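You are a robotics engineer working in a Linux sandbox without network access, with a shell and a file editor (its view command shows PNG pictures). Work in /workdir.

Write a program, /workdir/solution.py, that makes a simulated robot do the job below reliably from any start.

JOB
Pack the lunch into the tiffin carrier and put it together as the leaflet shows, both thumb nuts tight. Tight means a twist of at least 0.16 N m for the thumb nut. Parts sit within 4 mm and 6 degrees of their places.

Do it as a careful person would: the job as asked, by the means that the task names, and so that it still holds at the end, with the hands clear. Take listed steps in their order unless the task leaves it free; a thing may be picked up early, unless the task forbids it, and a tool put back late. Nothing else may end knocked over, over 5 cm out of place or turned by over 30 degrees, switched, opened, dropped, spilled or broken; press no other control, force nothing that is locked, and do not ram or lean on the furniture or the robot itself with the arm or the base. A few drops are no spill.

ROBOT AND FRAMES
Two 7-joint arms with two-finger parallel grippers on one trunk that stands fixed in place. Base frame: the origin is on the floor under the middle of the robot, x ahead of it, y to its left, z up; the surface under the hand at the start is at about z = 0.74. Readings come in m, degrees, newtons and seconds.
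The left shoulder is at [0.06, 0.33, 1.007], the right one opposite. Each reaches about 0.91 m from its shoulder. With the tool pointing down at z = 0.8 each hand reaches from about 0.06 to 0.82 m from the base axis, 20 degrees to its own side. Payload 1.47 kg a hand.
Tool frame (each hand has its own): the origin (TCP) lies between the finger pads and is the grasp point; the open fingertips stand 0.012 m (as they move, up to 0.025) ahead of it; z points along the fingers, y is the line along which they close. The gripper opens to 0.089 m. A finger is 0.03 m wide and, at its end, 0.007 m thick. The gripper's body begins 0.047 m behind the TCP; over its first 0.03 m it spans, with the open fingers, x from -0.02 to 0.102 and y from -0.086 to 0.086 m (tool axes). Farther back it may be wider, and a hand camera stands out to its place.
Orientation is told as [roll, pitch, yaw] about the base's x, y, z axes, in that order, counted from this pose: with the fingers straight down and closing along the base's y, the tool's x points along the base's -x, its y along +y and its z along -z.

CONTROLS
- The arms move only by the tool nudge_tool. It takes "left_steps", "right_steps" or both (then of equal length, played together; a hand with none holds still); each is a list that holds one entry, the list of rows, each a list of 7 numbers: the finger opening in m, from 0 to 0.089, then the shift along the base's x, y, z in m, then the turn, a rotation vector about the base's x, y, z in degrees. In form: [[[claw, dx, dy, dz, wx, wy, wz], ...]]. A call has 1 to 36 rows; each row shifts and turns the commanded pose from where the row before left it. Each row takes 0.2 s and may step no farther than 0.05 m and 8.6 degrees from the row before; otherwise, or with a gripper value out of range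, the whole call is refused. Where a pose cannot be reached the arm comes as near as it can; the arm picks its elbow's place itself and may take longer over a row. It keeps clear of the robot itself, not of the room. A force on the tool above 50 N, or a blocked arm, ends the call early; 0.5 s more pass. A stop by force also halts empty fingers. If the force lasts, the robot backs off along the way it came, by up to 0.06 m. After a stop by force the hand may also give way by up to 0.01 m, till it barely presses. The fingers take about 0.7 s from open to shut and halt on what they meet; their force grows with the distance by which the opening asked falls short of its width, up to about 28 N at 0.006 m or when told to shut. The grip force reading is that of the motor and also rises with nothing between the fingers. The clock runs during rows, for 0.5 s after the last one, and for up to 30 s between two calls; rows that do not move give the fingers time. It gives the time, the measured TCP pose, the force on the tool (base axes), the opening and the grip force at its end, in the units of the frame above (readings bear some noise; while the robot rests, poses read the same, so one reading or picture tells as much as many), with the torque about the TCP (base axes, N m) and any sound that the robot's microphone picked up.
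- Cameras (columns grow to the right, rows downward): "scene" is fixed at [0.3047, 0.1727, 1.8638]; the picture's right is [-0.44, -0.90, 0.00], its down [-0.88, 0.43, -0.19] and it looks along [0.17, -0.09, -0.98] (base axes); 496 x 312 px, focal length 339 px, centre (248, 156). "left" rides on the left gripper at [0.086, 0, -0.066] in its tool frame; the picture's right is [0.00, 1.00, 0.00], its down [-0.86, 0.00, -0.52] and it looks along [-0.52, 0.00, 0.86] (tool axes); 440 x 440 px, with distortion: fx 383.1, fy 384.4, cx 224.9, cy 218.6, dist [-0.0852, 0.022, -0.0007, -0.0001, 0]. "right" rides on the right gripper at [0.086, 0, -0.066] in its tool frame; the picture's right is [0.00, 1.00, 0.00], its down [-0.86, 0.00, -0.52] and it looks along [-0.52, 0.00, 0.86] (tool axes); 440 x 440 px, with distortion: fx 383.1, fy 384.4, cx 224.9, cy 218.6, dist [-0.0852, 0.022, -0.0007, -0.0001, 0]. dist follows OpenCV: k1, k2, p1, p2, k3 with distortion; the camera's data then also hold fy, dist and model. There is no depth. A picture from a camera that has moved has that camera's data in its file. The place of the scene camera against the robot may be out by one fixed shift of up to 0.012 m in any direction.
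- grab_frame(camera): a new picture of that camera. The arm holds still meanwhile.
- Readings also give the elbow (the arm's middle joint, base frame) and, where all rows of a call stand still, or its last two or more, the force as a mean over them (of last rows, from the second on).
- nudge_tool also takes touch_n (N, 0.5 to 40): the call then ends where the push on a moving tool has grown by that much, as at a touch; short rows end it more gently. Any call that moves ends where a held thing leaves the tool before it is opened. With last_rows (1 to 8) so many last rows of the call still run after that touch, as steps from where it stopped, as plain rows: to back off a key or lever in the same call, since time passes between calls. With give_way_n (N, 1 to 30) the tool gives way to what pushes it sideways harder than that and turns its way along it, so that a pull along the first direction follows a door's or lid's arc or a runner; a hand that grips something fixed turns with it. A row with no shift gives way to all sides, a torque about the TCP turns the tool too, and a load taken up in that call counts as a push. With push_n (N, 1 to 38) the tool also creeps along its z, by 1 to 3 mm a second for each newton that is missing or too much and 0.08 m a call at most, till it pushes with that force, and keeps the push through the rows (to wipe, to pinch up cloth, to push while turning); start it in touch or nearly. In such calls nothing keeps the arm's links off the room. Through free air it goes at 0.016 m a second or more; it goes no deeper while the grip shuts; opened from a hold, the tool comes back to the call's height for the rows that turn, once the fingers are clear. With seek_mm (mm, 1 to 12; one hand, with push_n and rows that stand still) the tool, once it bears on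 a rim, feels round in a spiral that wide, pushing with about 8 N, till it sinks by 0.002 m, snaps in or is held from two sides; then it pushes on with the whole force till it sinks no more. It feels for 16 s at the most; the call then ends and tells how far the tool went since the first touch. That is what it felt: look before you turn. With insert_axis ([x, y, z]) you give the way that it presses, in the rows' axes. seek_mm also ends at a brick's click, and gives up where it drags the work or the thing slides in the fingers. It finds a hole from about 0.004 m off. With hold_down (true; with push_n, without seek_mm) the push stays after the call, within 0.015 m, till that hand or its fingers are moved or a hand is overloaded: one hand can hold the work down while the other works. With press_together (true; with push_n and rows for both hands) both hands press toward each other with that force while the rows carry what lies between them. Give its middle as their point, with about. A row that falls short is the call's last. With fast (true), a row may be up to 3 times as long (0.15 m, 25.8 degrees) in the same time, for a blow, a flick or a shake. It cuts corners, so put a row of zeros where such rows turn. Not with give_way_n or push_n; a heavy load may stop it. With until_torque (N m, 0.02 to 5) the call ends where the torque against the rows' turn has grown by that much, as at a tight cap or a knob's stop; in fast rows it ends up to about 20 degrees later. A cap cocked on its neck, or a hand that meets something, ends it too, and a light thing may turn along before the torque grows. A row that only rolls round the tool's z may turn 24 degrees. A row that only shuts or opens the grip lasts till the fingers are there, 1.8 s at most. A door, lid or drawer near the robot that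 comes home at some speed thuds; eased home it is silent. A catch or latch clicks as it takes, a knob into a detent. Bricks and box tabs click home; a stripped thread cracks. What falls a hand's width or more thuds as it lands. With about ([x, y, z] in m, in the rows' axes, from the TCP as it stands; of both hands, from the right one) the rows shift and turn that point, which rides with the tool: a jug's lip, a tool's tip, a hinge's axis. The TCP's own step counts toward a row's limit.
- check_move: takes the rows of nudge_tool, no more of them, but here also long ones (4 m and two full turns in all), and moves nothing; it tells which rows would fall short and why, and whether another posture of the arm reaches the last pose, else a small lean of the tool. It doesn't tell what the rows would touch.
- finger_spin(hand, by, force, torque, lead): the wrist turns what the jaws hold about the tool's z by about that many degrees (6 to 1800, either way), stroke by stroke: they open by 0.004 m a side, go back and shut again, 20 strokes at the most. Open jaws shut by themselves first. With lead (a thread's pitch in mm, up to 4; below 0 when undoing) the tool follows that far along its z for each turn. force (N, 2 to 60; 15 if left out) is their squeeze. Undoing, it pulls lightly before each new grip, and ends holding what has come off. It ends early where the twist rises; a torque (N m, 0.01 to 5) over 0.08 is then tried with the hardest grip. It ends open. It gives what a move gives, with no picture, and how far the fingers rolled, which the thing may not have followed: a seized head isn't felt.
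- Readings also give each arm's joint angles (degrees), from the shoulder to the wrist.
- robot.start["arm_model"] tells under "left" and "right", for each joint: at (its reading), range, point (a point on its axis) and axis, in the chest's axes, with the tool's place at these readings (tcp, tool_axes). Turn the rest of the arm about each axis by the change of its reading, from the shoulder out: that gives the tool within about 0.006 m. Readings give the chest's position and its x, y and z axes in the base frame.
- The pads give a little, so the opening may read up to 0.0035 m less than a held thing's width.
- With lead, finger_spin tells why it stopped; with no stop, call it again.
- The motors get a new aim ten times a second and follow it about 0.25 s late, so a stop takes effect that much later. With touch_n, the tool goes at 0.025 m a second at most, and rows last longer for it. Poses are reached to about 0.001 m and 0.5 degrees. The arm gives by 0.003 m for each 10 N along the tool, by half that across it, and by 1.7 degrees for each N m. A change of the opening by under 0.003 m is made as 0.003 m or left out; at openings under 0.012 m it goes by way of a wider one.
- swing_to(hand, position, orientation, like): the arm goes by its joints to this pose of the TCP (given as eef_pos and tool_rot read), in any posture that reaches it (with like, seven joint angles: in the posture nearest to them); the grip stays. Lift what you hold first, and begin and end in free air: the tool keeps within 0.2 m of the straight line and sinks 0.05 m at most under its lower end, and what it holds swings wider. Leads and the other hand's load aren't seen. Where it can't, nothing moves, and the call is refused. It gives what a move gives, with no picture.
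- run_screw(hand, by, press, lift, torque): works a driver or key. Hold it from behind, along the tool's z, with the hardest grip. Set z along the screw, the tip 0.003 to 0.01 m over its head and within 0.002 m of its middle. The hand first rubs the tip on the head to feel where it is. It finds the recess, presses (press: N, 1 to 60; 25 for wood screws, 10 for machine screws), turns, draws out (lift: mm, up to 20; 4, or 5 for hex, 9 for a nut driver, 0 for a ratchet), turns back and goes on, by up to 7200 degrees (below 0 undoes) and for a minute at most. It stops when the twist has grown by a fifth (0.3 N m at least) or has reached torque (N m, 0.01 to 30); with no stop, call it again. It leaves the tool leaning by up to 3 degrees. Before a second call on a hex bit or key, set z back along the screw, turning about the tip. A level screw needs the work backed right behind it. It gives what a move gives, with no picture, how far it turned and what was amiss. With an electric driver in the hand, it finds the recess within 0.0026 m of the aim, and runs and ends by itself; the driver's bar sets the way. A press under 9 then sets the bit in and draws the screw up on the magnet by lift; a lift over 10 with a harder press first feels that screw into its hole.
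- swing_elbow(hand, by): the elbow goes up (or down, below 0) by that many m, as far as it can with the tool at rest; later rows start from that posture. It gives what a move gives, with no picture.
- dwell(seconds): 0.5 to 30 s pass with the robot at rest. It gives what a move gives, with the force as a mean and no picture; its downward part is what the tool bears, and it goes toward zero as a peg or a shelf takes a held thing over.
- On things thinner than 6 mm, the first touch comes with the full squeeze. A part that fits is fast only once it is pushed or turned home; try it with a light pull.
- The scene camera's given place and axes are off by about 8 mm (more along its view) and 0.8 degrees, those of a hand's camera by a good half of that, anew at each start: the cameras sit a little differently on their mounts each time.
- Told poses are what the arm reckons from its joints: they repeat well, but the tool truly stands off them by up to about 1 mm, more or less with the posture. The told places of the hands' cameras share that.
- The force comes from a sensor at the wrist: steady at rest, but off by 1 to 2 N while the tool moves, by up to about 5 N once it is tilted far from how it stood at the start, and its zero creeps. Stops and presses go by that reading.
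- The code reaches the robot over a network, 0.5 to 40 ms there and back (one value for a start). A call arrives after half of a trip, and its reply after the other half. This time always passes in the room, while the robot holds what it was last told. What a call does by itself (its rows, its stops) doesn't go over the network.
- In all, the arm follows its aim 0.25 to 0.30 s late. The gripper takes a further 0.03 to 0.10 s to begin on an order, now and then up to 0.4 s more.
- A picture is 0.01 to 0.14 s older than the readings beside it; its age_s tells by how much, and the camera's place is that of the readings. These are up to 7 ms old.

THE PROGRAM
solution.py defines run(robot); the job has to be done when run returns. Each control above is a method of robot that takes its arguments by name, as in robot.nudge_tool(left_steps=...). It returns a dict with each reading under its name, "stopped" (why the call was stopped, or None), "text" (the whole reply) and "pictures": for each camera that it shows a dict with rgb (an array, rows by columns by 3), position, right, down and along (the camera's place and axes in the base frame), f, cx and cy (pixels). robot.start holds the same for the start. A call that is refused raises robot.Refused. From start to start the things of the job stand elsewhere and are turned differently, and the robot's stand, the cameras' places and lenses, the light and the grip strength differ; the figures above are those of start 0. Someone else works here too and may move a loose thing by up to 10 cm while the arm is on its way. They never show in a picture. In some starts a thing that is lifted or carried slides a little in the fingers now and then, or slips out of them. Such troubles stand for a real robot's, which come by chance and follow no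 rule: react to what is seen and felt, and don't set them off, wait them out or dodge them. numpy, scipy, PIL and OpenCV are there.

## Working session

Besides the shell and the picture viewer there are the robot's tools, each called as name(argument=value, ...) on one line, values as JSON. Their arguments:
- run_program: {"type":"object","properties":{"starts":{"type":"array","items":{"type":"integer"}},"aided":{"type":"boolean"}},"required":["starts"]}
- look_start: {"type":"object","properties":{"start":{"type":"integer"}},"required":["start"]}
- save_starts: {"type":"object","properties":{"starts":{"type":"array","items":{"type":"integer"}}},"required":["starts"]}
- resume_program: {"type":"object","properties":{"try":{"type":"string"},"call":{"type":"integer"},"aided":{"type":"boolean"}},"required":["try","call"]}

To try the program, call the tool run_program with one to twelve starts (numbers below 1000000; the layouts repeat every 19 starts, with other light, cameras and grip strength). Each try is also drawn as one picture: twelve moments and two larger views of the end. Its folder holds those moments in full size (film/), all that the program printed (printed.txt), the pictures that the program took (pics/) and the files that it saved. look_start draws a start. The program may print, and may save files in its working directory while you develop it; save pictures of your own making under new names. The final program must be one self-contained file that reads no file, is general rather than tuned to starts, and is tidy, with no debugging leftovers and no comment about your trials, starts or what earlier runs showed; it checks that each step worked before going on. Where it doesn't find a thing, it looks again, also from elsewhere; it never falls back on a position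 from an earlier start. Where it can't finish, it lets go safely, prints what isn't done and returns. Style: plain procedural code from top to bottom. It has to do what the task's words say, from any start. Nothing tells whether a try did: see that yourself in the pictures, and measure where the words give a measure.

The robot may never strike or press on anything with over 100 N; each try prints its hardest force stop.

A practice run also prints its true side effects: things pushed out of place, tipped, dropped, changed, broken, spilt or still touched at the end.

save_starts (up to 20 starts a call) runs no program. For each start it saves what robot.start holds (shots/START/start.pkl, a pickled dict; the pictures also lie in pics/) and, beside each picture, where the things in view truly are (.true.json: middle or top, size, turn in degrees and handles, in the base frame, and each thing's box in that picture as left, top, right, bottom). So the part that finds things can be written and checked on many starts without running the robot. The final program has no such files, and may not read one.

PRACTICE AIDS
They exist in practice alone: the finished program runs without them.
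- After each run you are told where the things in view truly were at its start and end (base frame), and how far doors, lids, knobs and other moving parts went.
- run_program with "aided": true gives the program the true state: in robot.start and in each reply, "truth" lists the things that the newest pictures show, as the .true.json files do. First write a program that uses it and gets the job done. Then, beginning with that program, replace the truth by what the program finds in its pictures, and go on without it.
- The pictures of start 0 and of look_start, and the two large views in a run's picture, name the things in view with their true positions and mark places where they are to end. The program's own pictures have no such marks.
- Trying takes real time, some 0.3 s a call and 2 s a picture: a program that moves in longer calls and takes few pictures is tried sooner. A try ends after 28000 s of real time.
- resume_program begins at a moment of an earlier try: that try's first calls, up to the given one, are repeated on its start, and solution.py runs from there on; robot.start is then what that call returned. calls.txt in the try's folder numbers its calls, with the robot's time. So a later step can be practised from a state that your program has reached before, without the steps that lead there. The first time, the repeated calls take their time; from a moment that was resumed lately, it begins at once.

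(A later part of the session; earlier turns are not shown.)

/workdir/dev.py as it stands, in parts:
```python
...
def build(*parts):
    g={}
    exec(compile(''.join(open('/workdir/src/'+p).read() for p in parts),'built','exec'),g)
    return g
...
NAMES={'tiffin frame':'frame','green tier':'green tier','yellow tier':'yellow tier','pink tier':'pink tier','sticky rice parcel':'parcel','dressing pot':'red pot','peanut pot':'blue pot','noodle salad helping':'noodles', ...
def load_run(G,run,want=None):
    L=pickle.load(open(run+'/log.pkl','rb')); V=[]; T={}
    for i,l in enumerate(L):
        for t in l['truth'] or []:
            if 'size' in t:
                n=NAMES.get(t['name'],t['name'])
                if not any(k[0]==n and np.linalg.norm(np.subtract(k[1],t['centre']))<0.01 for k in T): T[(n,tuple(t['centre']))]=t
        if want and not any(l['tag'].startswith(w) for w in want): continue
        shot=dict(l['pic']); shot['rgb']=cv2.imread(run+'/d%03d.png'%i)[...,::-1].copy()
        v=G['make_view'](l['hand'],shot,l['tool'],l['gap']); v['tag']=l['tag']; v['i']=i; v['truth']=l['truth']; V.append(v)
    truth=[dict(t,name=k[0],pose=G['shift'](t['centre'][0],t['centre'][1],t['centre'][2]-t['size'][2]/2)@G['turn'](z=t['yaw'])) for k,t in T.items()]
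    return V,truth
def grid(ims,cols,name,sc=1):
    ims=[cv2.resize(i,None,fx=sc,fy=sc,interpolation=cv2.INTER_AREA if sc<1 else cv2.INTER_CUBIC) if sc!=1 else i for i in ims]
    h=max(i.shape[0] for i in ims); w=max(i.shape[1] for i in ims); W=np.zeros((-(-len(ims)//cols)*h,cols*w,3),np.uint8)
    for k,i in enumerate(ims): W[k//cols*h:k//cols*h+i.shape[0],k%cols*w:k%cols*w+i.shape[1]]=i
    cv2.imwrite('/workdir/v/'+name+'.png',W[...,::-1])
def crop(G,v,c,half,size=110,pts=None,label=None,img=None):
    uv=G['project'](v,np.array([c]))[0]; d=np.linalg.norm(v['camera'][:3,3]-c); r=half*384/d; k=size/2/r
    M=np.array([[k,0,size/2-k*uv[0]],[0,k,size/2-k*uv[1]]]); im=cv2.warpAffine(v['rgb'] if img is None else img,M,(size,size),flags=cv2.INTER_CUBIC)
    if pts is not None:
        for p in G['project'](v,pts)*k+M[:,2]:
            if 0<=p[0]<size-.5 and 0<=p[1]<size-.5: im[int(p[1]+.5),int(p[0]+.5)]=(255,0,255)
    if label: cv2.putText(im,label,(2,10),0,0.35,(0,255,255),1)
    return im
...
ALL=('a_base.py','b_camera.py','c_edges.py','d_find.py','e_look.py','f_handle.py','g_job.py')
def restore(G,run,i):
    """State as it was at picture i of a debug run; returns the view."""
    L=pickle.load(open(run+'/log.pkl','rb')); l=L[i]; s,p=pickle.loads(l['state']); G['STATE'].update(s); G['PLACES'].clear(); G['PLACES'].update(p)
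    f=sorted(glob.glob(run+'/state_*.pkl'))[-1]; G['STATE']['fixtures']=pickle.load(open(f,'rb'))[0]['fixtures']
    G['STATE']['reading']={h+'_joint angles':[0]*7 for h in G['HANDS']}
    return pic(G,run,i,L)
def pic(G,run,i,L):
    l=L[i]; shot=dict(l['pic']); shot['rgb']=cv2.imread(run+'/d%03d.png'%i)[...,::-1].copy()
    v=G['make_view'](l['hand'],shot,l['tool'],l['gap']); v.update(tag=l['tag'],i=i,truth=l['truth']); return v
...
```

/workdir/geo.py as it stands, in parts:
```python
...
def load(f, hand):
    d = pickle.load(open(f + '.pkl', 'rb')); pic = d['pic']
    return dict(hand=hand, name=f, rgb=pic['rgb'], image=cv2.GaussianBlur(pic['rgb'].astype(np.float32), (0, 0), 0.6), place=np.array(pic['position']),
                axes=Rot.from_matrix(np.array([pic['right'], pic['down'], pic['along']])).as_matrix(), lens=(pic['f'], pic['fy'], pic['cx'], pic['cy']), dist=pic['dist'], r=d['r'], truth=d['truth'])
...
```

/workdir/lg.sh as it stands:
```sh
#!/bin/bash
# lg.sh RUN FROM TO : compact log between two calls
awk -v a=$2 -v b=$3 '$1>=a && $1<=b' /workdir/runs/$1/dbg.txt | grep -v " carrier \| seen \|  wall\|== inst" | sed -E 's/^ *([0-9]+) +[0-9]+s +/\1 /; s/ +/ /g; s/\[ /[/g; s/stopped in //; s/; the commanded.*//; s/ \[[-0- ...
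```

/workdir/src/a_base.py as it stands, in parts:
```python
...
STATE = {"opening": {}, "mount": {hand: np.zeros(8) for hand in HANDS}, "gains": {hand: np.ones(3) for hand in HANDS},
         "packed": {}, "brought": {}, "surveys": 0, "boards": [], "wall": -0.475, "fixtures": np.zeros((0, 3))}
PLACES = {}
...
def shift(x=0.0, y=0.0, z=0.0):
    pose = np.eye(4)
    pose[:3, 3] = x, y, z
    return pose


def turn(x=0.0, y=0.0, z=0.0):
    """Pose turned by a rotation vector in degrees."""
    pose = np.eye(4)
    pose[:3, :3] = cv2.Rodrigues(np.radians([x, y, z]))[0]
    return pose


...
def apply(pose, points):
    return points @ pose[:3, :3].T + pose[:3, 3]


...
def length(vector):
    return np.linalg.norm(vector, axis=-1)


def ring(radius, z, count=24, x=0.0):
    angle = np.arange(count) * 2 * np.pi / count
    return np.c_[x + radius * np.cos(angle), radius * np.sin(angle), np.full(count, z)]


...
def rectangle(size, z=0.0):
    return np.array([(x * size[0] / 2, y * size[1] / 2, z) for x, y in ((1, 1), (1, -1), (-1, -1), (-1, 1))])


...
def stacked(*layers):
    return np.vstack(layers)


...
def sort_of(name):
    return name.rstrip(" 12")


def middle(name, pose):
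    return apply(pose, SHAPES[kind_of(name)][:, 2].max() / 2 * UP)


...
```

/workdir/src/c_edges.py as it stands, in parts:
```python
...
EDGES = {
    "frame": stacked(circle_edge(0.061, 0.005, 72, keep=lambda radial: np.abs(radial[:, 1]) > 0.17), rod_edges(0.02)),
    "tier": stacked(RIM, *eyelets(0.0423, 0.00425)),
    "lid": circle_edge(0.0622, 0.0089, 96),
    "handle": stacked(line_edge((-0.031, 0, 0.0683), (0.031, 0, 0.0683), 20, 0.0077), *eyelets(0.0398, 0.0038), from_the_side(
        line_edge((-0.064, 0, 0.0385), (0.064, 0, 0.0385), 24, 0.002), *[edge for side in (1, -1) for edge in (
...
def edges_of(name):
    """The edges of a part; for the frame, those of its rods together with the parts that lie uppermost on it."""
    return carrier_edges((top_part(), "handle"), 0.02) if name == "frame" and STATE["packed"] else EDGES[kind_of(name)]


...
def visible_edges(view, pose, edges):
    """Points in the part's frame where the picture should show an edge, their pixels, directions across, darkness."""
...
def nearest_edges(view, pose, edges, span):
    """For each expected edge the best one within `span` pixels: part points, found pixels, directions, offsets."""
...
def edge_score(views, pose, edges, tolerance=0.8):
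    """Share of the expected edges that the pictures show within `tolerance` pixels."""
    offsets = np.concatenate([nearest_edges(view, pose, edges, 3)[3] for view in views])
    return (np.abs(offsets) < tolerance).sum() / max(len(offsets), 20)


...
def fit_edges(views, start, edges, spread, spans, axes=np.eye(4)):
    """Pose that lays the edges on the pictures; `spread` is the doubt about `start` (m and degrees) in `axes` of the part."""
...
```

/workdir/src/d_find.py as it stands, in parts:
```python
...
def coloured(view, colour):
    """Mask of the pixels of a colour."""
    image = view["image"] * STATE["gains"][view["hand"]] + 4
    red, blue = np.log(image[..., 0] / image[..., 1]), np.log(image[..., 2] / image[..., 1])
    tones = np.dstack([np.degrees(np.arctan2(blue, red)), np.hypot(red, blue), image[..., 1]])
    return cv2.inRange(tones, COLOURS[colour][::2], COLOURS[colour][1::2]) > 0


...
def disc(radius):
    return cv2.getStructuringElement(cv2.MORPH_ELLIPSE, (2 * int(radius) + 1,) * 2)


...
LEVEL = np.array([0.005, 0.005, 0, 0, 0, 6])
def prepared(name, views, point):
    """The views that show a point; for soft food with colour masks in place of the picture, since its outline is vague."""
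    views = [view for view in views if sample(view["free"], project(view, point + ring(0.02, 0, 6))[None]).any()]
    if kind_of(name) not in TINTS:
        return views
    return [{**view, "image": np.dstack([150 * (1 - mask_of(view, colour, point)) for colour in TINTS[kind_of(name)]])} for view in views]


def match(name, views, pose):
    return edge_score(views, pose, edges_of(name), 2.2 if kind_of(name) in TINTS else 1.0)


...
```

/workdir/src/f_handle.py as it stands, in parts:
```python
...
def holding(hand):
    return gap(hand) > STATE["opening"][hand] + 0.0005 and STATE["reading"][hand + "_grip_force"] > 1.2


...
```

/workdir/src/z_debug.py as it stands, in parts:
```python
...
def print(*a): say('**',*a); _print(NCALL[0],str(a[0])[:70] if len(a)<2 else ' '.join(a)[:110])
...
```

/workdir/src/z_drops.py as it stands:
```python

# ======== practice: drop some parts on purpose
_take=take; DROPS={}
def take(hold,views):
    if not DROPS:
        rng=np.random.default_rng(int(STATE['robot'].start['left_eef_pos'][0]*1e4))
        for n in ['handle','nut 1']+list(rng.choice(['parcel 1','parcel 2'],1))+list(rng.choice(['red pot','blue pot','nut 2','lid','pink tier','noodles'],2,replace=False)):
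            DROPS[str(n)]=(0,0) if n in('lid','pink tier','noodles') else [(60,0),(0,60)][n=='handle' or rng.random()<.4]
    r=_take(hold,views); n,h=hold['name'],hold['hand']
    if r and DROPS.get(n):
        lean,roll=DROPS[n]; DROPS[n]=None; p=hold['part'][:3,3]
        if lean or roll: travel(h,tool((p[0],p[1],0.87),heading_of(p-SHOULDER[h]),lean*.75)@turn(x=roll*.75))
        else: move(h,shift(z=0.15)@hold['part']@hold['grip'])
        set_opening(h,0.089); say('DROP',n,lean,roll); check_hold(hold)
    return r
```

```bash
cd /workdir
cat > t4.py <<'EOF'
from dev import *
G=build(*ALL); globals().update({k:v for k,v in G.items() if not k.startswith('__') and k not in('grid',)}); ims=[]
def tpose(n,l):
    t=[t for t in l['truth'] if NAMES.get(t['name'])==sort_of(n)]; t=min(t,key=lambda t:length(middle(n,PLACES[n])-t['centre']))
    return shift(*t['centre'][:2],t['centre'][2]-t['size'][2]/2)@turn(z=t['yaw'])
for s,call,n in ((6,398,'parcel 1'),(2,336,'parcel 1'),(12,1190,'noodles'),(11,1055,'noodles')):
    run='runs/023_start%d'%s; L=pickle.load(open(run+'/log.pkl','rb')); k=[i for i,l in enumerate(L) if l['call']==call][0]
    for i in (k-1,k):
        v=restore(G,run,i); P=tpose(n,L[i]); c=middle(n,P); w=prepared(n,[v],c)[0]; e=apply(P,visible_edges(w,P,edges_of(n))[0])
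        ims.append(crop(G,v,c,0.06,250,e,label='%d %.2f'%(s,match(n,[w],P)))); ims.append(crop(G,v,c,0.06,250,e,img=np.dstack([w['image'],w['image'][...,:1]]).astype(np.uint8)))
grid(ims,4,'x')
EOF
python t4.py; grep " carrier \|spin" runs/023_start12/dbg.txt | tail -16 | grep -v stop | cut -c1-100
```

```text
2383 3345s   spin 0.06 184.0 4 [0.5191, -0.1094, 0.966] [0.01, 0.12, -0.04] [0.8, 0.0, 0.8]
2395 3359s carrier left 484 [ 0.5249 -0.0327  0.75  ] 85.87 m0.52/0.60  [-0.1  0.3  0.2] y-0.1 t0/0
2404 3368s carrier left 487 [ 0.5248 -0.033   0.75  ] 85.81 m0.54/0.63  [-0.2 -0.   0.2] y-0.2 t0/0
2417 3456s   spin 0.21 423.0 10 [0.5316, 0.0433, 0.9615] [0.02, 0.1, -0.03] [0.7, -0.1, 0.8]
2431 3472s carrier right 490 [ 0.5254 -0.034   0.75  ] 84.91 m0.77/0.89  [ 0.4 -0.   0.2] y-0.1 t0/0
2442 3498s   spin 0.21 17.0 2 [0.5192, -0.1105, 0.9618] [-0.25, 0.12, 0.01] [1.0, 1.4, -0.9]
2456 3517s carrier left 493 [ 0.5251 -0.0333  0.75  ] 85.01 m0.57/0.65  [0.1 0.7 0.2] y0.0 t0/0
2469 3546s   spin 0.21 11.0 2 [0.5324, 0.0432, 0.9627] [0.02, 0.08, -0.03] [0.5, -0.1, 0.7]
2483 3562s carrier right 496 [ 0.519  -0.0332  0.75  ] 79.50 m0.80/0.89  [ 0.  -0.2  0.2] y-0.5 t0/0
2496 3588s   spin 0.21 1.0 2 [0.5049, -0.1087, 0.9619] [-0.19, 0.12, 0.01] [0.9, 0.9, -0.7]
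2500 3593s ** The carrier is packed and both nuts are tight.
```

View /workdir/v/x.png

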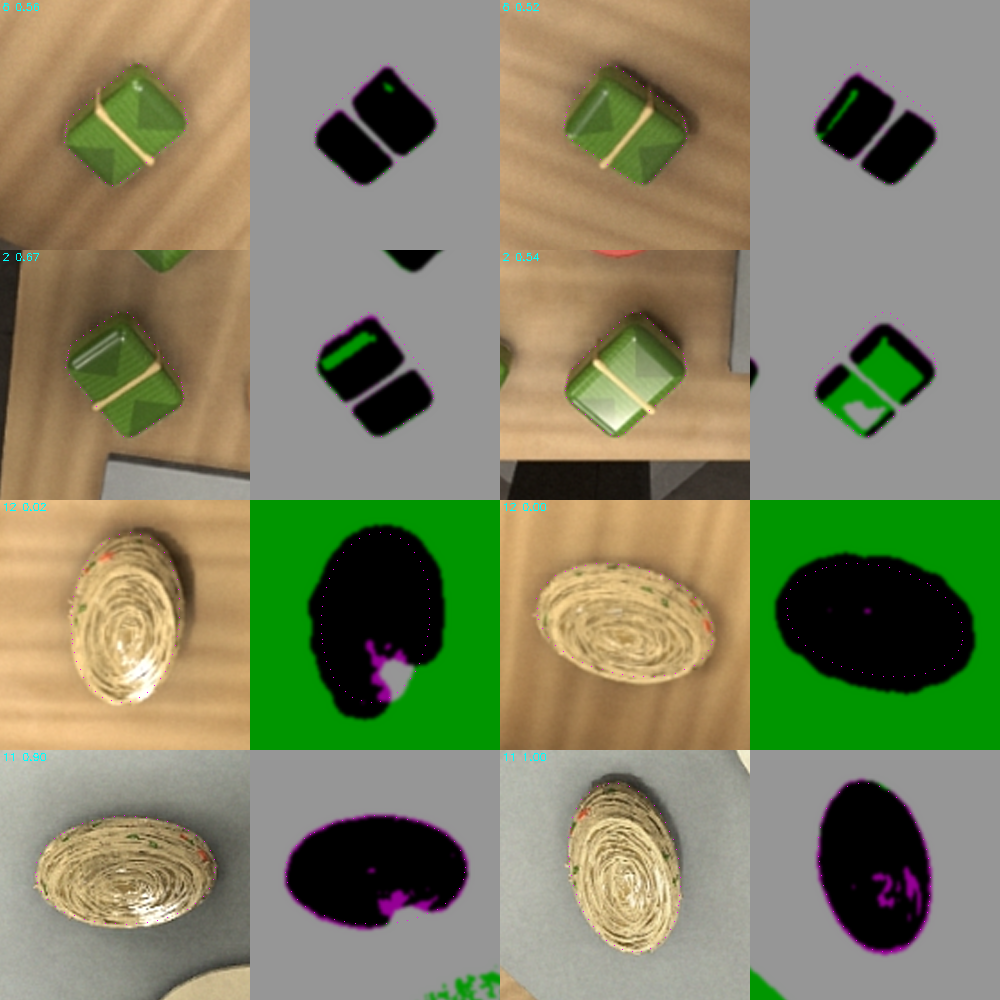

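```bash
cd /workdir && cat > food.py <<'EOF'
"""Near views of food with truth: cases(G, kind) -> list of (label, name, views, true pose, gains, boards)."""
from dev import *
def cases(G,kind,tags=('look',),limit=4):
    out=[]
    for run in sorted(glob.glob('runs/01[67]_*')+glob.glob('runs/02[3-9]_*')):
        if not os.path.exists(run+'/log.pkl'): continue
        L=pickle.load(open(run+'/log.pkl','rb')); seen=[]
        for i,l in enumerate(L):
            if not l['truth']: continue
            s,p=pickle.loads(l['state'])
            if 'look' in tags and l['tag'].startswith('look '+kind) and L[i-1]['tag']==l['tag'] and (i+1==len(L) or L[i+1]['tag']!=l['tag']): n=l['tag'][5:]; idx=[i-1,i]
            elif 'tier' in tags and l['tag']=='carrier' and L[i-2]['tag']=='carrier' and L[i-3]['tag'].startswith('held '+kind): n=L[i-3]['tag'][5:]; idx=[i-2,i-1,i]
            else: continue
            T=[t for j in idx for t in L[j]['truth'] if NAMES.get(t['name'])==G['sort_of'](n)]
            if not T or n not in p: continue
            t=min(T,key=lambda t:np.linalg.norm(G['middle'](n,p[n])-t['centre']))
            if t['tilt']>3 or np.linalg.norm(G['middle'](n,p[n])-t['centre'])>.05: continue
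            key=(n,tuple(np.round(t['centre'],2)))
            if seen.count(key)>=(2 if t['centre'][2]>.76 else limit): continue
            seen.append(key); G['STATE'].update(s)
            P=G['shift'](*t['centre'][:2],t['centre'][2]-t['size'][2]/2)@G['turn'](z=t['yaw'])
            out.append(('%s/%d'%(run[5:].replace('_start','.'),i),n,[pic(G,run,j,L) for j in idx],P,s,p))
    return out
EOF
cat > t5.py <<'EOF'
from food import *
from scipy.optimize import minimize
G=build(*ALL); globals().update({k:v for k,v in G.items() if not k.startswith('__') and k not in('grid',)})
C=cases(G,'parcel'); print(len(C))
def closed(v,c):
    m=coloured(v,'green')|coloured(v,'leaf'); px=length(v['camera'][:3,3]-c)/v['focal'][0]
    m=cv2.morphologyEx(m.astype(np.uint8),cv2.MORPH_CLOSE,disc(0.005/px))
    return {**v,'image':np.dstack([150*(1-cv2.GaussianBlur(m.astype(np.float32),(0,0),1.))]*2)}
D=[]
for lab,n,V,P,s,p in C[::2]:
    STATE.update(s); W=[closed(v,middle(n,P)) for v in V]; D.append((W,fit_edges(W,P,EDGES['parcel'],LEVEL/3,(6,4,3))))
def model(x):
    r0,r1,r2,a,b,h,z1,z2=x*1e-3
    return stacked(*[ring(r,z,12)+c for r,z in ((r0,0),(r1,z1),(r1,z2),(r2,h)) for c in rectangle((a,b))])
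def cost(x):
    o=np.concatenate([nearest_edges(w,P,model(x),5)[3] for W,P in D for w in W]); return np.mean(np.minimum(np.nan_to_num(o,nan=3)**2,9)**.5)
x=np.array([2,6,2,25,39,26,6,22.]); print(cost(x))
r=minimize(cost,x,method='Powell',options=dict(maxfev=260,xtol=.1),bounds=[(0,6),(2,9),(0,6),(18,34),(32,48),(22,30),(2,10),(16,25)]); print(r.x.round(1),r.fun)
for m in (x,r.x): print(np.round([edge_score(W,P,model(m),2.2) for W,P in D],2))
EOF
time python t5.py
```

```text
58
1.1836248117866979
[ 0.9  5.5  2.1 24.8 38.4 29.7 10.  23.5] 0.8757157237741713
[1.   0.78 0.73 0.84 0.84 1.   0.78 0.72 0.82 0.94 0.66 1.   0.7  0.81
 0.81 0.61 0.67 0.68 0.7  0.82 0.8  0.72 0.62 0.64 1.   0.93 0.7  0.59
 0.57]
[0.83 0.92 0.88 1.   0.85 0.85 0.91 0.86 0.85 0.99 0.96 0.82 0.91 0.92
 0.88 0.82 0.88 0.86 0.86 0.91 0.94 0.91 0.92 0.9  0.86 0.99 0.96 0.88
 0.85]
real	0m14.132s
user	0m13.513s
sys	0m0.590s
```

```bash
cd /workdir && cat mk.sh && wc -l src/* && cat src/a_base.py src/b_camera.py
```

```text
#!/bin/bash
cd /workdir; cat src/a_base.py src/b_camera.py src/c_edges.py src/d_find.py src/e_look.py src/f_handle.py src/g_job.py "$@" > solution.py; python -m py_compile solution.py && wc -l solution.py
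  352 src/a_base.py
   59 src/b_camera.py
  224 src/c_edges.py
  229 src/d_find.py
  132 src/e_look.py
  231 src/f_handle.py
  375 src/g_job.py
   61 src/z_collect.py
   83 src/z_debug.py
   15 src/z_drops.py
 1761 total
"""Packs the lunch into the tiffin carrier and assembles it in the order of the leaflet.

Poses are 4x4 matrices in the base frame. A part's own frame has its origin in the middle of its
underside, z up and x along the line of the rods (for food: along the direction that the jaws do not close in).
"""
import itertools
import re

import cv2
import numpy as np
from scipy.signal import fftconvolve
from scipy.spatial.transform import Rotation

HANDS = ("left", "right")
SIDE = {"left": 1, "right": -1}
ACROSS = {"left": 0.17, "right": 0.28}  # how far a hand may cross to the side of the other one, which is parked there
SHOULDER = {hand: np.array([0.06, 0.33 * SIDE[hand], 1.007]) for hand in HANDS}
TABLE = 0.74
BOARD_THICKNESS = 0.01
TRAVEL_HEIGHT = 1.0
IDLE_OPENING = 0.089
CAMERA = np.array([0.086, 0.0, -0.066])
SIGHT = np.array([-0.42, 0.0, 0.907])
ROD_OFFSET = 0.077
ROD_TOP = 0.1965
UP = np.array([0.0, 0.0, 1.0])
SEATS = {  # the parts in the leaflet's order, with the height of each one's underside over that of the frame
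    "green tier": 0.005, "parcel 1": 0.012, "parcel 2": 0.012, "yellow tier": 0.053, "red pot": 0.06, "blue pot": 0.06,
    "pink tier": 0.101, "noodles": 0.108, "lid": 0.147, "handle": 0.143, "nut 1": 0.183, "nut 2": 0.183}

STATE = {"opening": {}, "mount": {hand: np.zeros(8) for hand in HANDS}, "gains": {hand: np.ones(3) for hand in HANDS},
         "packed": {}, "brought": {}, "surveys": 0, "boards": [], "wall": -0.475, "fixtures": np.zeros((0, 3))}
PLACES = {}


class Setback(Exception):
    """A step did not work; the caller may try it again."""


# ---------------------------------------------------------------- geometry

def shift(x=0.0, y=0.0, z=0.0):
    pose = np.eye(4)
    pose[:3, 3] = x, y, z
    return pose


def turn(x=0.0, y=0.0, z=0.0):
    """Pose turned by a rotation vector in degrees."""
    pose = np.eye(4)
    pose[:3, :3] = cv2.Rodrigues(np.radians([x, y, z]))[0]
    return pose


def varied(pose, change):
    return pose @ shift(*change[:3]) @ turn(*change[3:])


def tool(point, heading, lean=0.0):
    """Tool pose with the camera on the side `heading`; `lean` points the fingers to that side."""
    return shift(*point) @ turn(z=heading) @ turn(x=180) @ turn(y=lean)


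def apply(pose, points):
    return points @ pose[:3, :3].T + pose[:3, 3]


def inverse(pose):
    return np.linalg.inv(pose)


def heading_of(vector):
    return np.degrees(np.arctan2(vector[1], vector[0]))


def tilt_of(pose):
    return np.degrees(np.arccos(np.clip(pose[2, 2], -1, 1)))


def rotation_between(start, end):
    return Rotation.from_matrix(end[:3, :3] @ start[:3, :3].T).as_rotvec(degrees=True)


def length(vector):
    return np.linalg.norm(vector, axis=-1)


def ring(radius, z, count=24, x=0.0):
    angle = np.arange(count) * 2 * np.pi / count
    return np.c_[x + radius * np.cos(angle), radius * np.sin(angle), np.full(count, z)]


def corners(box):
    return np.array(list(itertools.product(*np.reshape(box, (3, 2)))))


def rectangle(size, z=0.0):
    return np.array([(x * size[0] / 2, y * size[1] / 2, z) for x, y in ((1, 1), (1, -1), (-1, -1), (-1, 1))])


# ---------------------------------------------------------------- shapes

def stacked(*layers):
    return np.vstack(layers)


def both_ends(points):
    return np.vstack([points + (ROD_OFFSET, 0, 0), points - (ROD_OFFSET, 0, 0)])


SHAPES = {
    "frame": stacked(ring(0.061, 0.0, 48), both_ends(ring(0.01, 0.005, 8)),
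                     *[both_ends(ring(0.003, z, 4)) for z in np.linspace(0.01, ROD_TOP, 24)]),
    "tier": stacked(*[ring(0.062, z, 64) for z in (0.0, 0.018, 0.035, 0.052)], both_ends(ring(0.009, 0.041, 8))),
    "parcel": stacked(*[corners([-0.019, 0.019, -0.026, 0.026, 0, 0.028]) * (a, b, 1) for a in (0, 1) for b in (0, 0.5, 1)]),
    "pot": stacked(ring(0.02, 0.0), ring(0.021, 0.023), ring(0.021, 0.031)),
    "noodles": stacked(*[ring(0.0265, z) * (1.66, 1, 1) for z in (0.0, 0.015, 0.03)]),
    "lid": stacked(ring(0.057, 0.0), ring(0.0622, 0.009, 48), ring(0.04, 0.014), ring(0.0104, 0.029, 8)),
    "handle": stacked(*[both_ends(ring(0.009, z, 8)) for z in (0.0, 0.02, 0.04)],
                      *[corners([x, x, -0.008, 0.008, 0.04, 0.076 if abs(x) < 0.045 else 0.04]) for x in np.arange(-0.07, 0.071, 0.01)]),
    "nut": stacked(ring(0.007, 0.0, 16), ring(0.012, 0.0045), ring(0.012, 0.014)),
}


def kind_of(name):
    return next(word for word in name.split() if word in SHAPES)


def sort_of(name):
    return name.rstrip(" 12")


def middle(name, pose):
    return apply(pose, SHAPES[kind_of(name)][:, 2].max() / 2 * UP)


def cloud_of(name):
    return apply(PLACES[name], SHAPES[kind_of(name)])


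def top_part():
    """The uppermost round part of the carrier as it stands."""
    return ["frame", *[name for name in STATE["packed"] if kind_of(name) in ("tier", "lid")]][-1]


def fingertip(opening):
    """How far the fingertips stand ahead of the TCP."""
    return 0.025 - 0.013 * (opening / 0.089) ** 3.1


def finger_boxes(opening):
    tip, inner = fingertip(opening), opening / 2
    layers = [(0.015, 0.007, tip - 0.010, tip), (0.015, 0.014, tip - 0.036, tip - 0.010),
              (0.015, 0.03, tip - 0.06, tip - 0.036), (0.01, 0.05, -0.1, tip - 0.06)]
    return [[-x, x, *sorted((side * inner, side * (inner + y))), back, front] for x, y, back, front in layers for side in (1, -1)]


def gripper_boxes(opening):
    """Boxes (x from, x to, y from, y to, z from, z to) round fingers, body, camera, its strut and the wrist."""
    return np.array(finger_boxes(opening) + [
        [-0.025, 0.025, -0.052, 0.052, -0.08, -0.045], [-0.056, 0.038, -0.052, 0.052, -0.15, -0.078],
        [0.073, 0.109, -0.013, 0.013, -0.095, -0.059], [0.037, 0.085, -0.006, 0.006, -0.125, -0.085],
        [-0.05, 0.05, -0.05, 0.05, -0.3, -0.15]])


# ---------------------------------------------------------------- room to move in

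def table_height(points, margin=0.0):
    """Height of the table or board at each point, with the boards grown by a margin."""
    height = np.full(len(points), TABLE)
    for pose, size in STATE["boards"]:
        local = apply(inverse(pose), points)[:, :2]
        height[(np.abs(local) < size / 2 + margin).all(axis=1)] = TABLE + BOARD_THICKNESS
    return height


def ground_height(points, margin=0.0):
    """Height of what bears a thing at each point: the table, a board or the carrier's top."""
    height = table_height(points, margin)
    if STATE["packed"]:
        top = PLACES[top_part()]
        height[length(points[:, :2] - top[:2, 3]) < 0.062] = top[2, 3] + (0.013 if top_part() == "lid" else 0.007)
    return height


def obstacles(*ignored):
    return np.vstack([cloud_of(name) for name in PLACES if name not in ignored] + [STATE["fixtures"]])


def clearance(pose, opening, cloud):
    """Distance from the gripper to the nearest point of a cloud, 0.03 at the most."""
    local = apply(inverse(pose), cloud)
    local = local[(np.abs(local[:, :2]) < 0.14).all(axis=1) & (local[:, 2] < 0.055)][:, None]
    boxes = gripper_boxes(opening)
    return length(np.maximum(np.maximum(boxes[:, ::2] - local, local - boxes[:, 1::2]), 0)).min(initial=0.03)


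def posture(hand, pose):
    """Joint angles with the arm in an upright plane, and the distance from shoulder to wrist."""
    upper, fore = 0.2977, 0.3512
    z = pose[:3, 2]
    flange = pose[:3, 3] - 0.247 * z - SHOULDER[hand]
    azimuth = np.arctan2(flange[1], flange[0])
    outward = np.array([np.cos(azimuth), np.sin(azimuth), 0])
    across = np.cross([-outward[1], outward[0], 0], z)
    across = -across / length(across)
    wrist = flange - 0.076 * across
    span = length(wrist)
    bend = np.arccos(np.clip((span ** 2 - upper ** 2 - fore ** 2) / (2 * upper * fore), -1, 1))
    shoulder = np.arctan2(wrist @ outward, wrist[2]) - np.arctan2(fore * np.sin(bend), upper + fore * np.cos(bend)) - np.radians(10.16)
    elbow = bend + np.radians(22.93)
    pitch = np.arctan2(z @ outward, z[2]) % (2 * np.pi) - shoulder - elbow
    roll = np.arctan2(np.cross(across, pose[:3, 0]) @ z, across @ pose[:3, 0])
    return np.degrees([-SIDE[hand] * azimuth, shoulder, 0, elbow, 0, pitch, -SIDE[hand] * roll]), span


def reachable(hand, pose):
    """True if the arm gets there neither stretched nor folded, clear of the other arm and with its elbow off the wall."""
    if (SIDE[hand] * apply(pose, np.array([(0, 0, 0), (0.05, 0, -0.07), (0, 0, -0.25)]))[:, 1]).min() < -ACROSS[hand]:
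        return False
    joints, span = posture(hand, pose)
    elbow_out = -0.295 * np.sin(np.radians(joints[1])) * np.sin(np.radians(joints[0]))
    elbow_room = min(0.15, -0.455 - STATE["wall"]) if hand == "right" else 0.15
    return 0.25 < span < 0.638 and joints[1] > -55 and elbow_out < elbow_room and joints[3] < 172 and abs(joints[6]) < 160


# ---------------------------------------------------------------- moving

def command(name, **arguments):
    robot = STATE["robot"]
    try:
        STATE["reading"] = getattr(robot, name)(**arguments)
    except robot.Refused as refusal:
        raise Setback(f"{name} was refused: {refusal}")
    return STATE["reading"]["stopped"]


def tool_pose(hand):
    reading = STATE["reading"]
    pose = shift(*reading[hand + "_eef_pos"])
    pose[:3, :3] = Rotation.from_euler("xyz", reading[hand + "_tool_rot"], degrees=True).as_matrix()
    return pose @ turn(y=180)


def gap(hand):
    return STATE["reading"][hand + "_finger_gap"]


def play(hand, steps, **options):
    """Runs steps (shift and turn) with the hand's present opening; tells why they stopped, if they did."""
    rows = [[float(value) for value in (STATE["opening"][hand], *step)] for step in steps]
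    for first in range(0, len(rows), 36):
        stopped = command("nudge_tool", **{hand + "_steps": [rows[first:first + 36]]}, **options)
        if stopped:
            return stopped
    return None


def set_opening(hand, opening):
    STATE["opening"][hand] = opening
    play(hand, [np.zeros(6)] * 2)


def move(hand, goal, step=0.035, **options):
    """Straight move that ends at rest."""
    now = tool_pose(hand)
    change = np.r_[goal[:3, 3] - now[:3, 3], rotation_between(now, goal)]
    count = int(max(1, np.ceil(length(change[:3]) / step), np.ceil(length(change[3:]) / 7)))
    return play(hand, [change / count] * count + [np.zeros(6)], **options)


def settle(hand, goal):
    """Moves to a pose as exactly as the arm can."""
    for _ in range(4):
        if move(hand, goal, step=0.02):
            raise Setback(f"the {hand} hand met something")
        play(hand, [np.zeros(6)])
        if length(tool_pose(hand)[:3, 3] - goal[:3, 3]) < 0.0004 and length(rotation_between(tool_pose(hand), goal)) < 0.25:
            return


def swing(hand, goal):
    angles = Rotation.from_matrix((goal @ turn(y=180))[:3, :3]).as_euler("xyz", degrees=True)
    stopped = command("swing_to", hand=hand, position=goal[:3, 3].tolist(), orientation=angles.tolist(),
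                      like=posture(hand, goal)[0].tolist())
    if length(tool_pose(hand)[:3, 3] - goal[:3, 3]) > 0.01:
        raise Setback(f"the {hand} arm did not arrive: {stopped}")


def above(hand, pose, height):
    """The pose raised to a height, and moved toward the shoulder or away from it if the arm needs that."""
    raised = shift(z=max(0.0, height - pose[2, 3])) @ pose
    outward = (raised[:3, 3] - SHOULDER[hand]) * (1, 1, 0)
    options = (shift(*(way * outward / length(outward))) @ raised for way in sorted(np.arange(-30, 31) * 0.005, key=abs))
    return next((option for option in options if reachable(hand, option)), raised)


def rise(hand, height=TRAVEL_HEIGHT):
    for level in (tool_pose(hand)[2, 3] + 0.04, tool_pose(hand)[2, 3] + 0.12, height):
        if tool_pose(hand)[2, 3] < height - 0.005:
            move(hand, above(hand, tool_pose(hand), min(level, height)))


def park_pose(hand):
    return tool((0.36, 0.5, 1.08), 30) if hand == "left" else tool((0.33, max(STATE["wall"] + 0.125, -0.43), 1.12), 0)


def park(hand):
    if length(tool_pose(hand)[:3, 3] - park_pose(hand)[:3, 3]) > 0.015:
        rise(hand)
        swing(hand, park_pose(hand))


def other(hand):
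    return HANDS[hand == "left"]


def travel(hand, goal, height=TRAVEL_HEIGHT):
    """Goes up, across over everything on the table, and down to the goal."""
    park(other(hand))
    rise(hand, height)
    swing(hand, above(hand, goal, height))
    if goal[2, 3] < height and move(hand, goal):
        raise Setback(f"the {hand} hand met something on its way down")


def view_poses(hand, target, count, distances=(), leans=(0, 15, 30, 45), first=0):
    """Reachable tool poses that show the target unhidden from well spread directions."""
    cloud = obstacles()
    screens = cloud[length(cloud - target) > 0.03] - target
    options = []
    for heading, lean in itertools.product(range(first, first + 360, 20), leans):
        pose = tool((0, 0, 0), heading, lean)
        ray, eye = pose[:3, :3] @ SIGHT, pose[:3, :3] @ CAMERA
        lowest = max(0.16, (TRAVEL_HEIGHT + 0.001 + eye[2] - target[2]) / -ray[2])
        hidden = ((screens @ ray < 0) & (length(np.cross(screens, ray)) < 0.012)).sum() > 2
        for distance in distances or (lowest,):
            pose = tool(target - ray * distance - eye, heading, lean)
            inside = SIDE[hand] * (pose[1, 3] - 0.25 * pose[1, 2]) < max(SIDE[hand] * target[1] + 0.03, 0.33)
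            if inside and reachable(hand, pose) and clearance(pose, IDLE_OPENING, cloud) > 0.025:
                joints = posture(hand, pose)[0]
                effort = lean / 200 + abs(joints[6]) / 900 + hidden
                options.append((pose, np.r_[ray, 0.2 * pose[:3, 0], 4 * distance * bool(distances)], effort, joints[6]))
    if len(options) < count:
        raise Setback(f"the {hand} camera cannot be brought to see {target.round(2)}")
    pairs = itertools.combinations(options, 2)
    chosen = list(max(pairs, key=lambda pair: min(0.7, length(pair[0][1] - pair[1][1])) - pair[0][2] - pair[1][2]))
    while len(chosen) < count:
        chosen.append(max(options, key=lambda option: min(length(option[1] - c[1]) for c in chosen) - option[2]))
    chosen.sort(key=lambda option: option[3] * (1 if STATE["reading"][hand + "_joint angles"][6] < 0 else -1))
    return [option[0] for option in chosen]


# ---------------------------------------------------------------- pictures

def camera_pose(view):
    """The told camera pose, put right by the measured mount (shift, turn) and the lean of the real tool."""
    mount = STATE["mount"][view["hand"]]
    pivot = shift(*view["tool"][:3, 3]) @ turn(z=heading_of(view["tool"][:3, 3] - SHOULDER[view["hand"]]))
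    return pivot @ turn(*mount[6:]) @ inverse(pivot) @ varied(view["told"], mount[:6])


def project(view, points):
    local = apply(inverse(view["camera"]), points)
    flat = local[:, :2] / np.maximum(local[:, 2:], 1e-3)
    square = np.minimum((flat ** 2).sum(axis=1, keepdims=True), 2.0)
    k1, k2, p1, p2, k3 = view["distortion"]
    bent = flat * (1 + square * (k1 + square * (k2 + square * k3)) + 2 * flat @ [[p2], [p1]]) + square * (p2, p1)
    return bent * view["focal"] + view["centre"]


def point_seen(view, pixel, z):
    """The point at height z that a pixel shows."""
    matrix = np.array([[view["focal"][0], 0, view["centre"][0]], [0, view["focal"][1], view["centre"][1]], [0, 0, 1]])
    flat = cv2.undistortPoints(np.reshape(pixel, (1, 1, 2)).astype(float), matrix, view["distortion"]).ravel()
    camera = view["camera"]
    ray = camera[:3, :3] @ (*flat, 1)
    return camera[:3, 3] + ray * (z - camera[2, 3]) / min(ray[2], -1e-3)


def sample(image, pixels):
    pixels = pixels.astype(np.float32)
    return cv2.remap(image, pixels[..., 0], pixels[..., 1], cv2.INTER_LINEAR)


def outline_mask(view, points):
    mask = np.zeros(view["rgb"].shape[:2], np.uint8)
    return cv2.fillConvexPoly(mask, cv2.convexHull(np.clip(project(view, points), -3000, 3000).round().astype(np.int32)), 1)


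def aimed(view):
    """Sets a view's camera pose and the mask of what the fingers leave free."""
    view["camera"] = camera_pose(view)
    fingers = sum(outline_mask(view, apply(view["tool"], corners(box))) for box in finger_boxes(view["opening"])[:6])
    view["free"] = cv2.erode((fingers == 0).astype(np.uint8), np.ones((7, 7)), borderValue=0)
    return view


def make_view(hand, shot, pose, opening):
    told = shift(*shot["position"])
    told[:3, :3] = Rotation.from_matrix(np.transpose([shot["right"], shot["down"], shot["along"]])).as_matrix()
    view = {"hand": hand, "told": told, "tool": pose, "opening": opening, "rgb": shot["rgb"], "distortion": np.array(shot["dist"], float),
            "focal": np.array([shot["f"], shot["fy"]]), "centre": np.array([shot["cx"], shot["cy"]]),
            "image": cv2.GaussianBlur(shot["rgb"].astype(np.float32), (0, 0), 0.7)}
    return aimed(view)


def take_picture(hand):
    play(hand, [np.zeros(6)])
    return make_view(hand, STATE["robot"].grab_frame(camera=hand)["pictures"][hand], tool_pose(hand), gap(hand))
```

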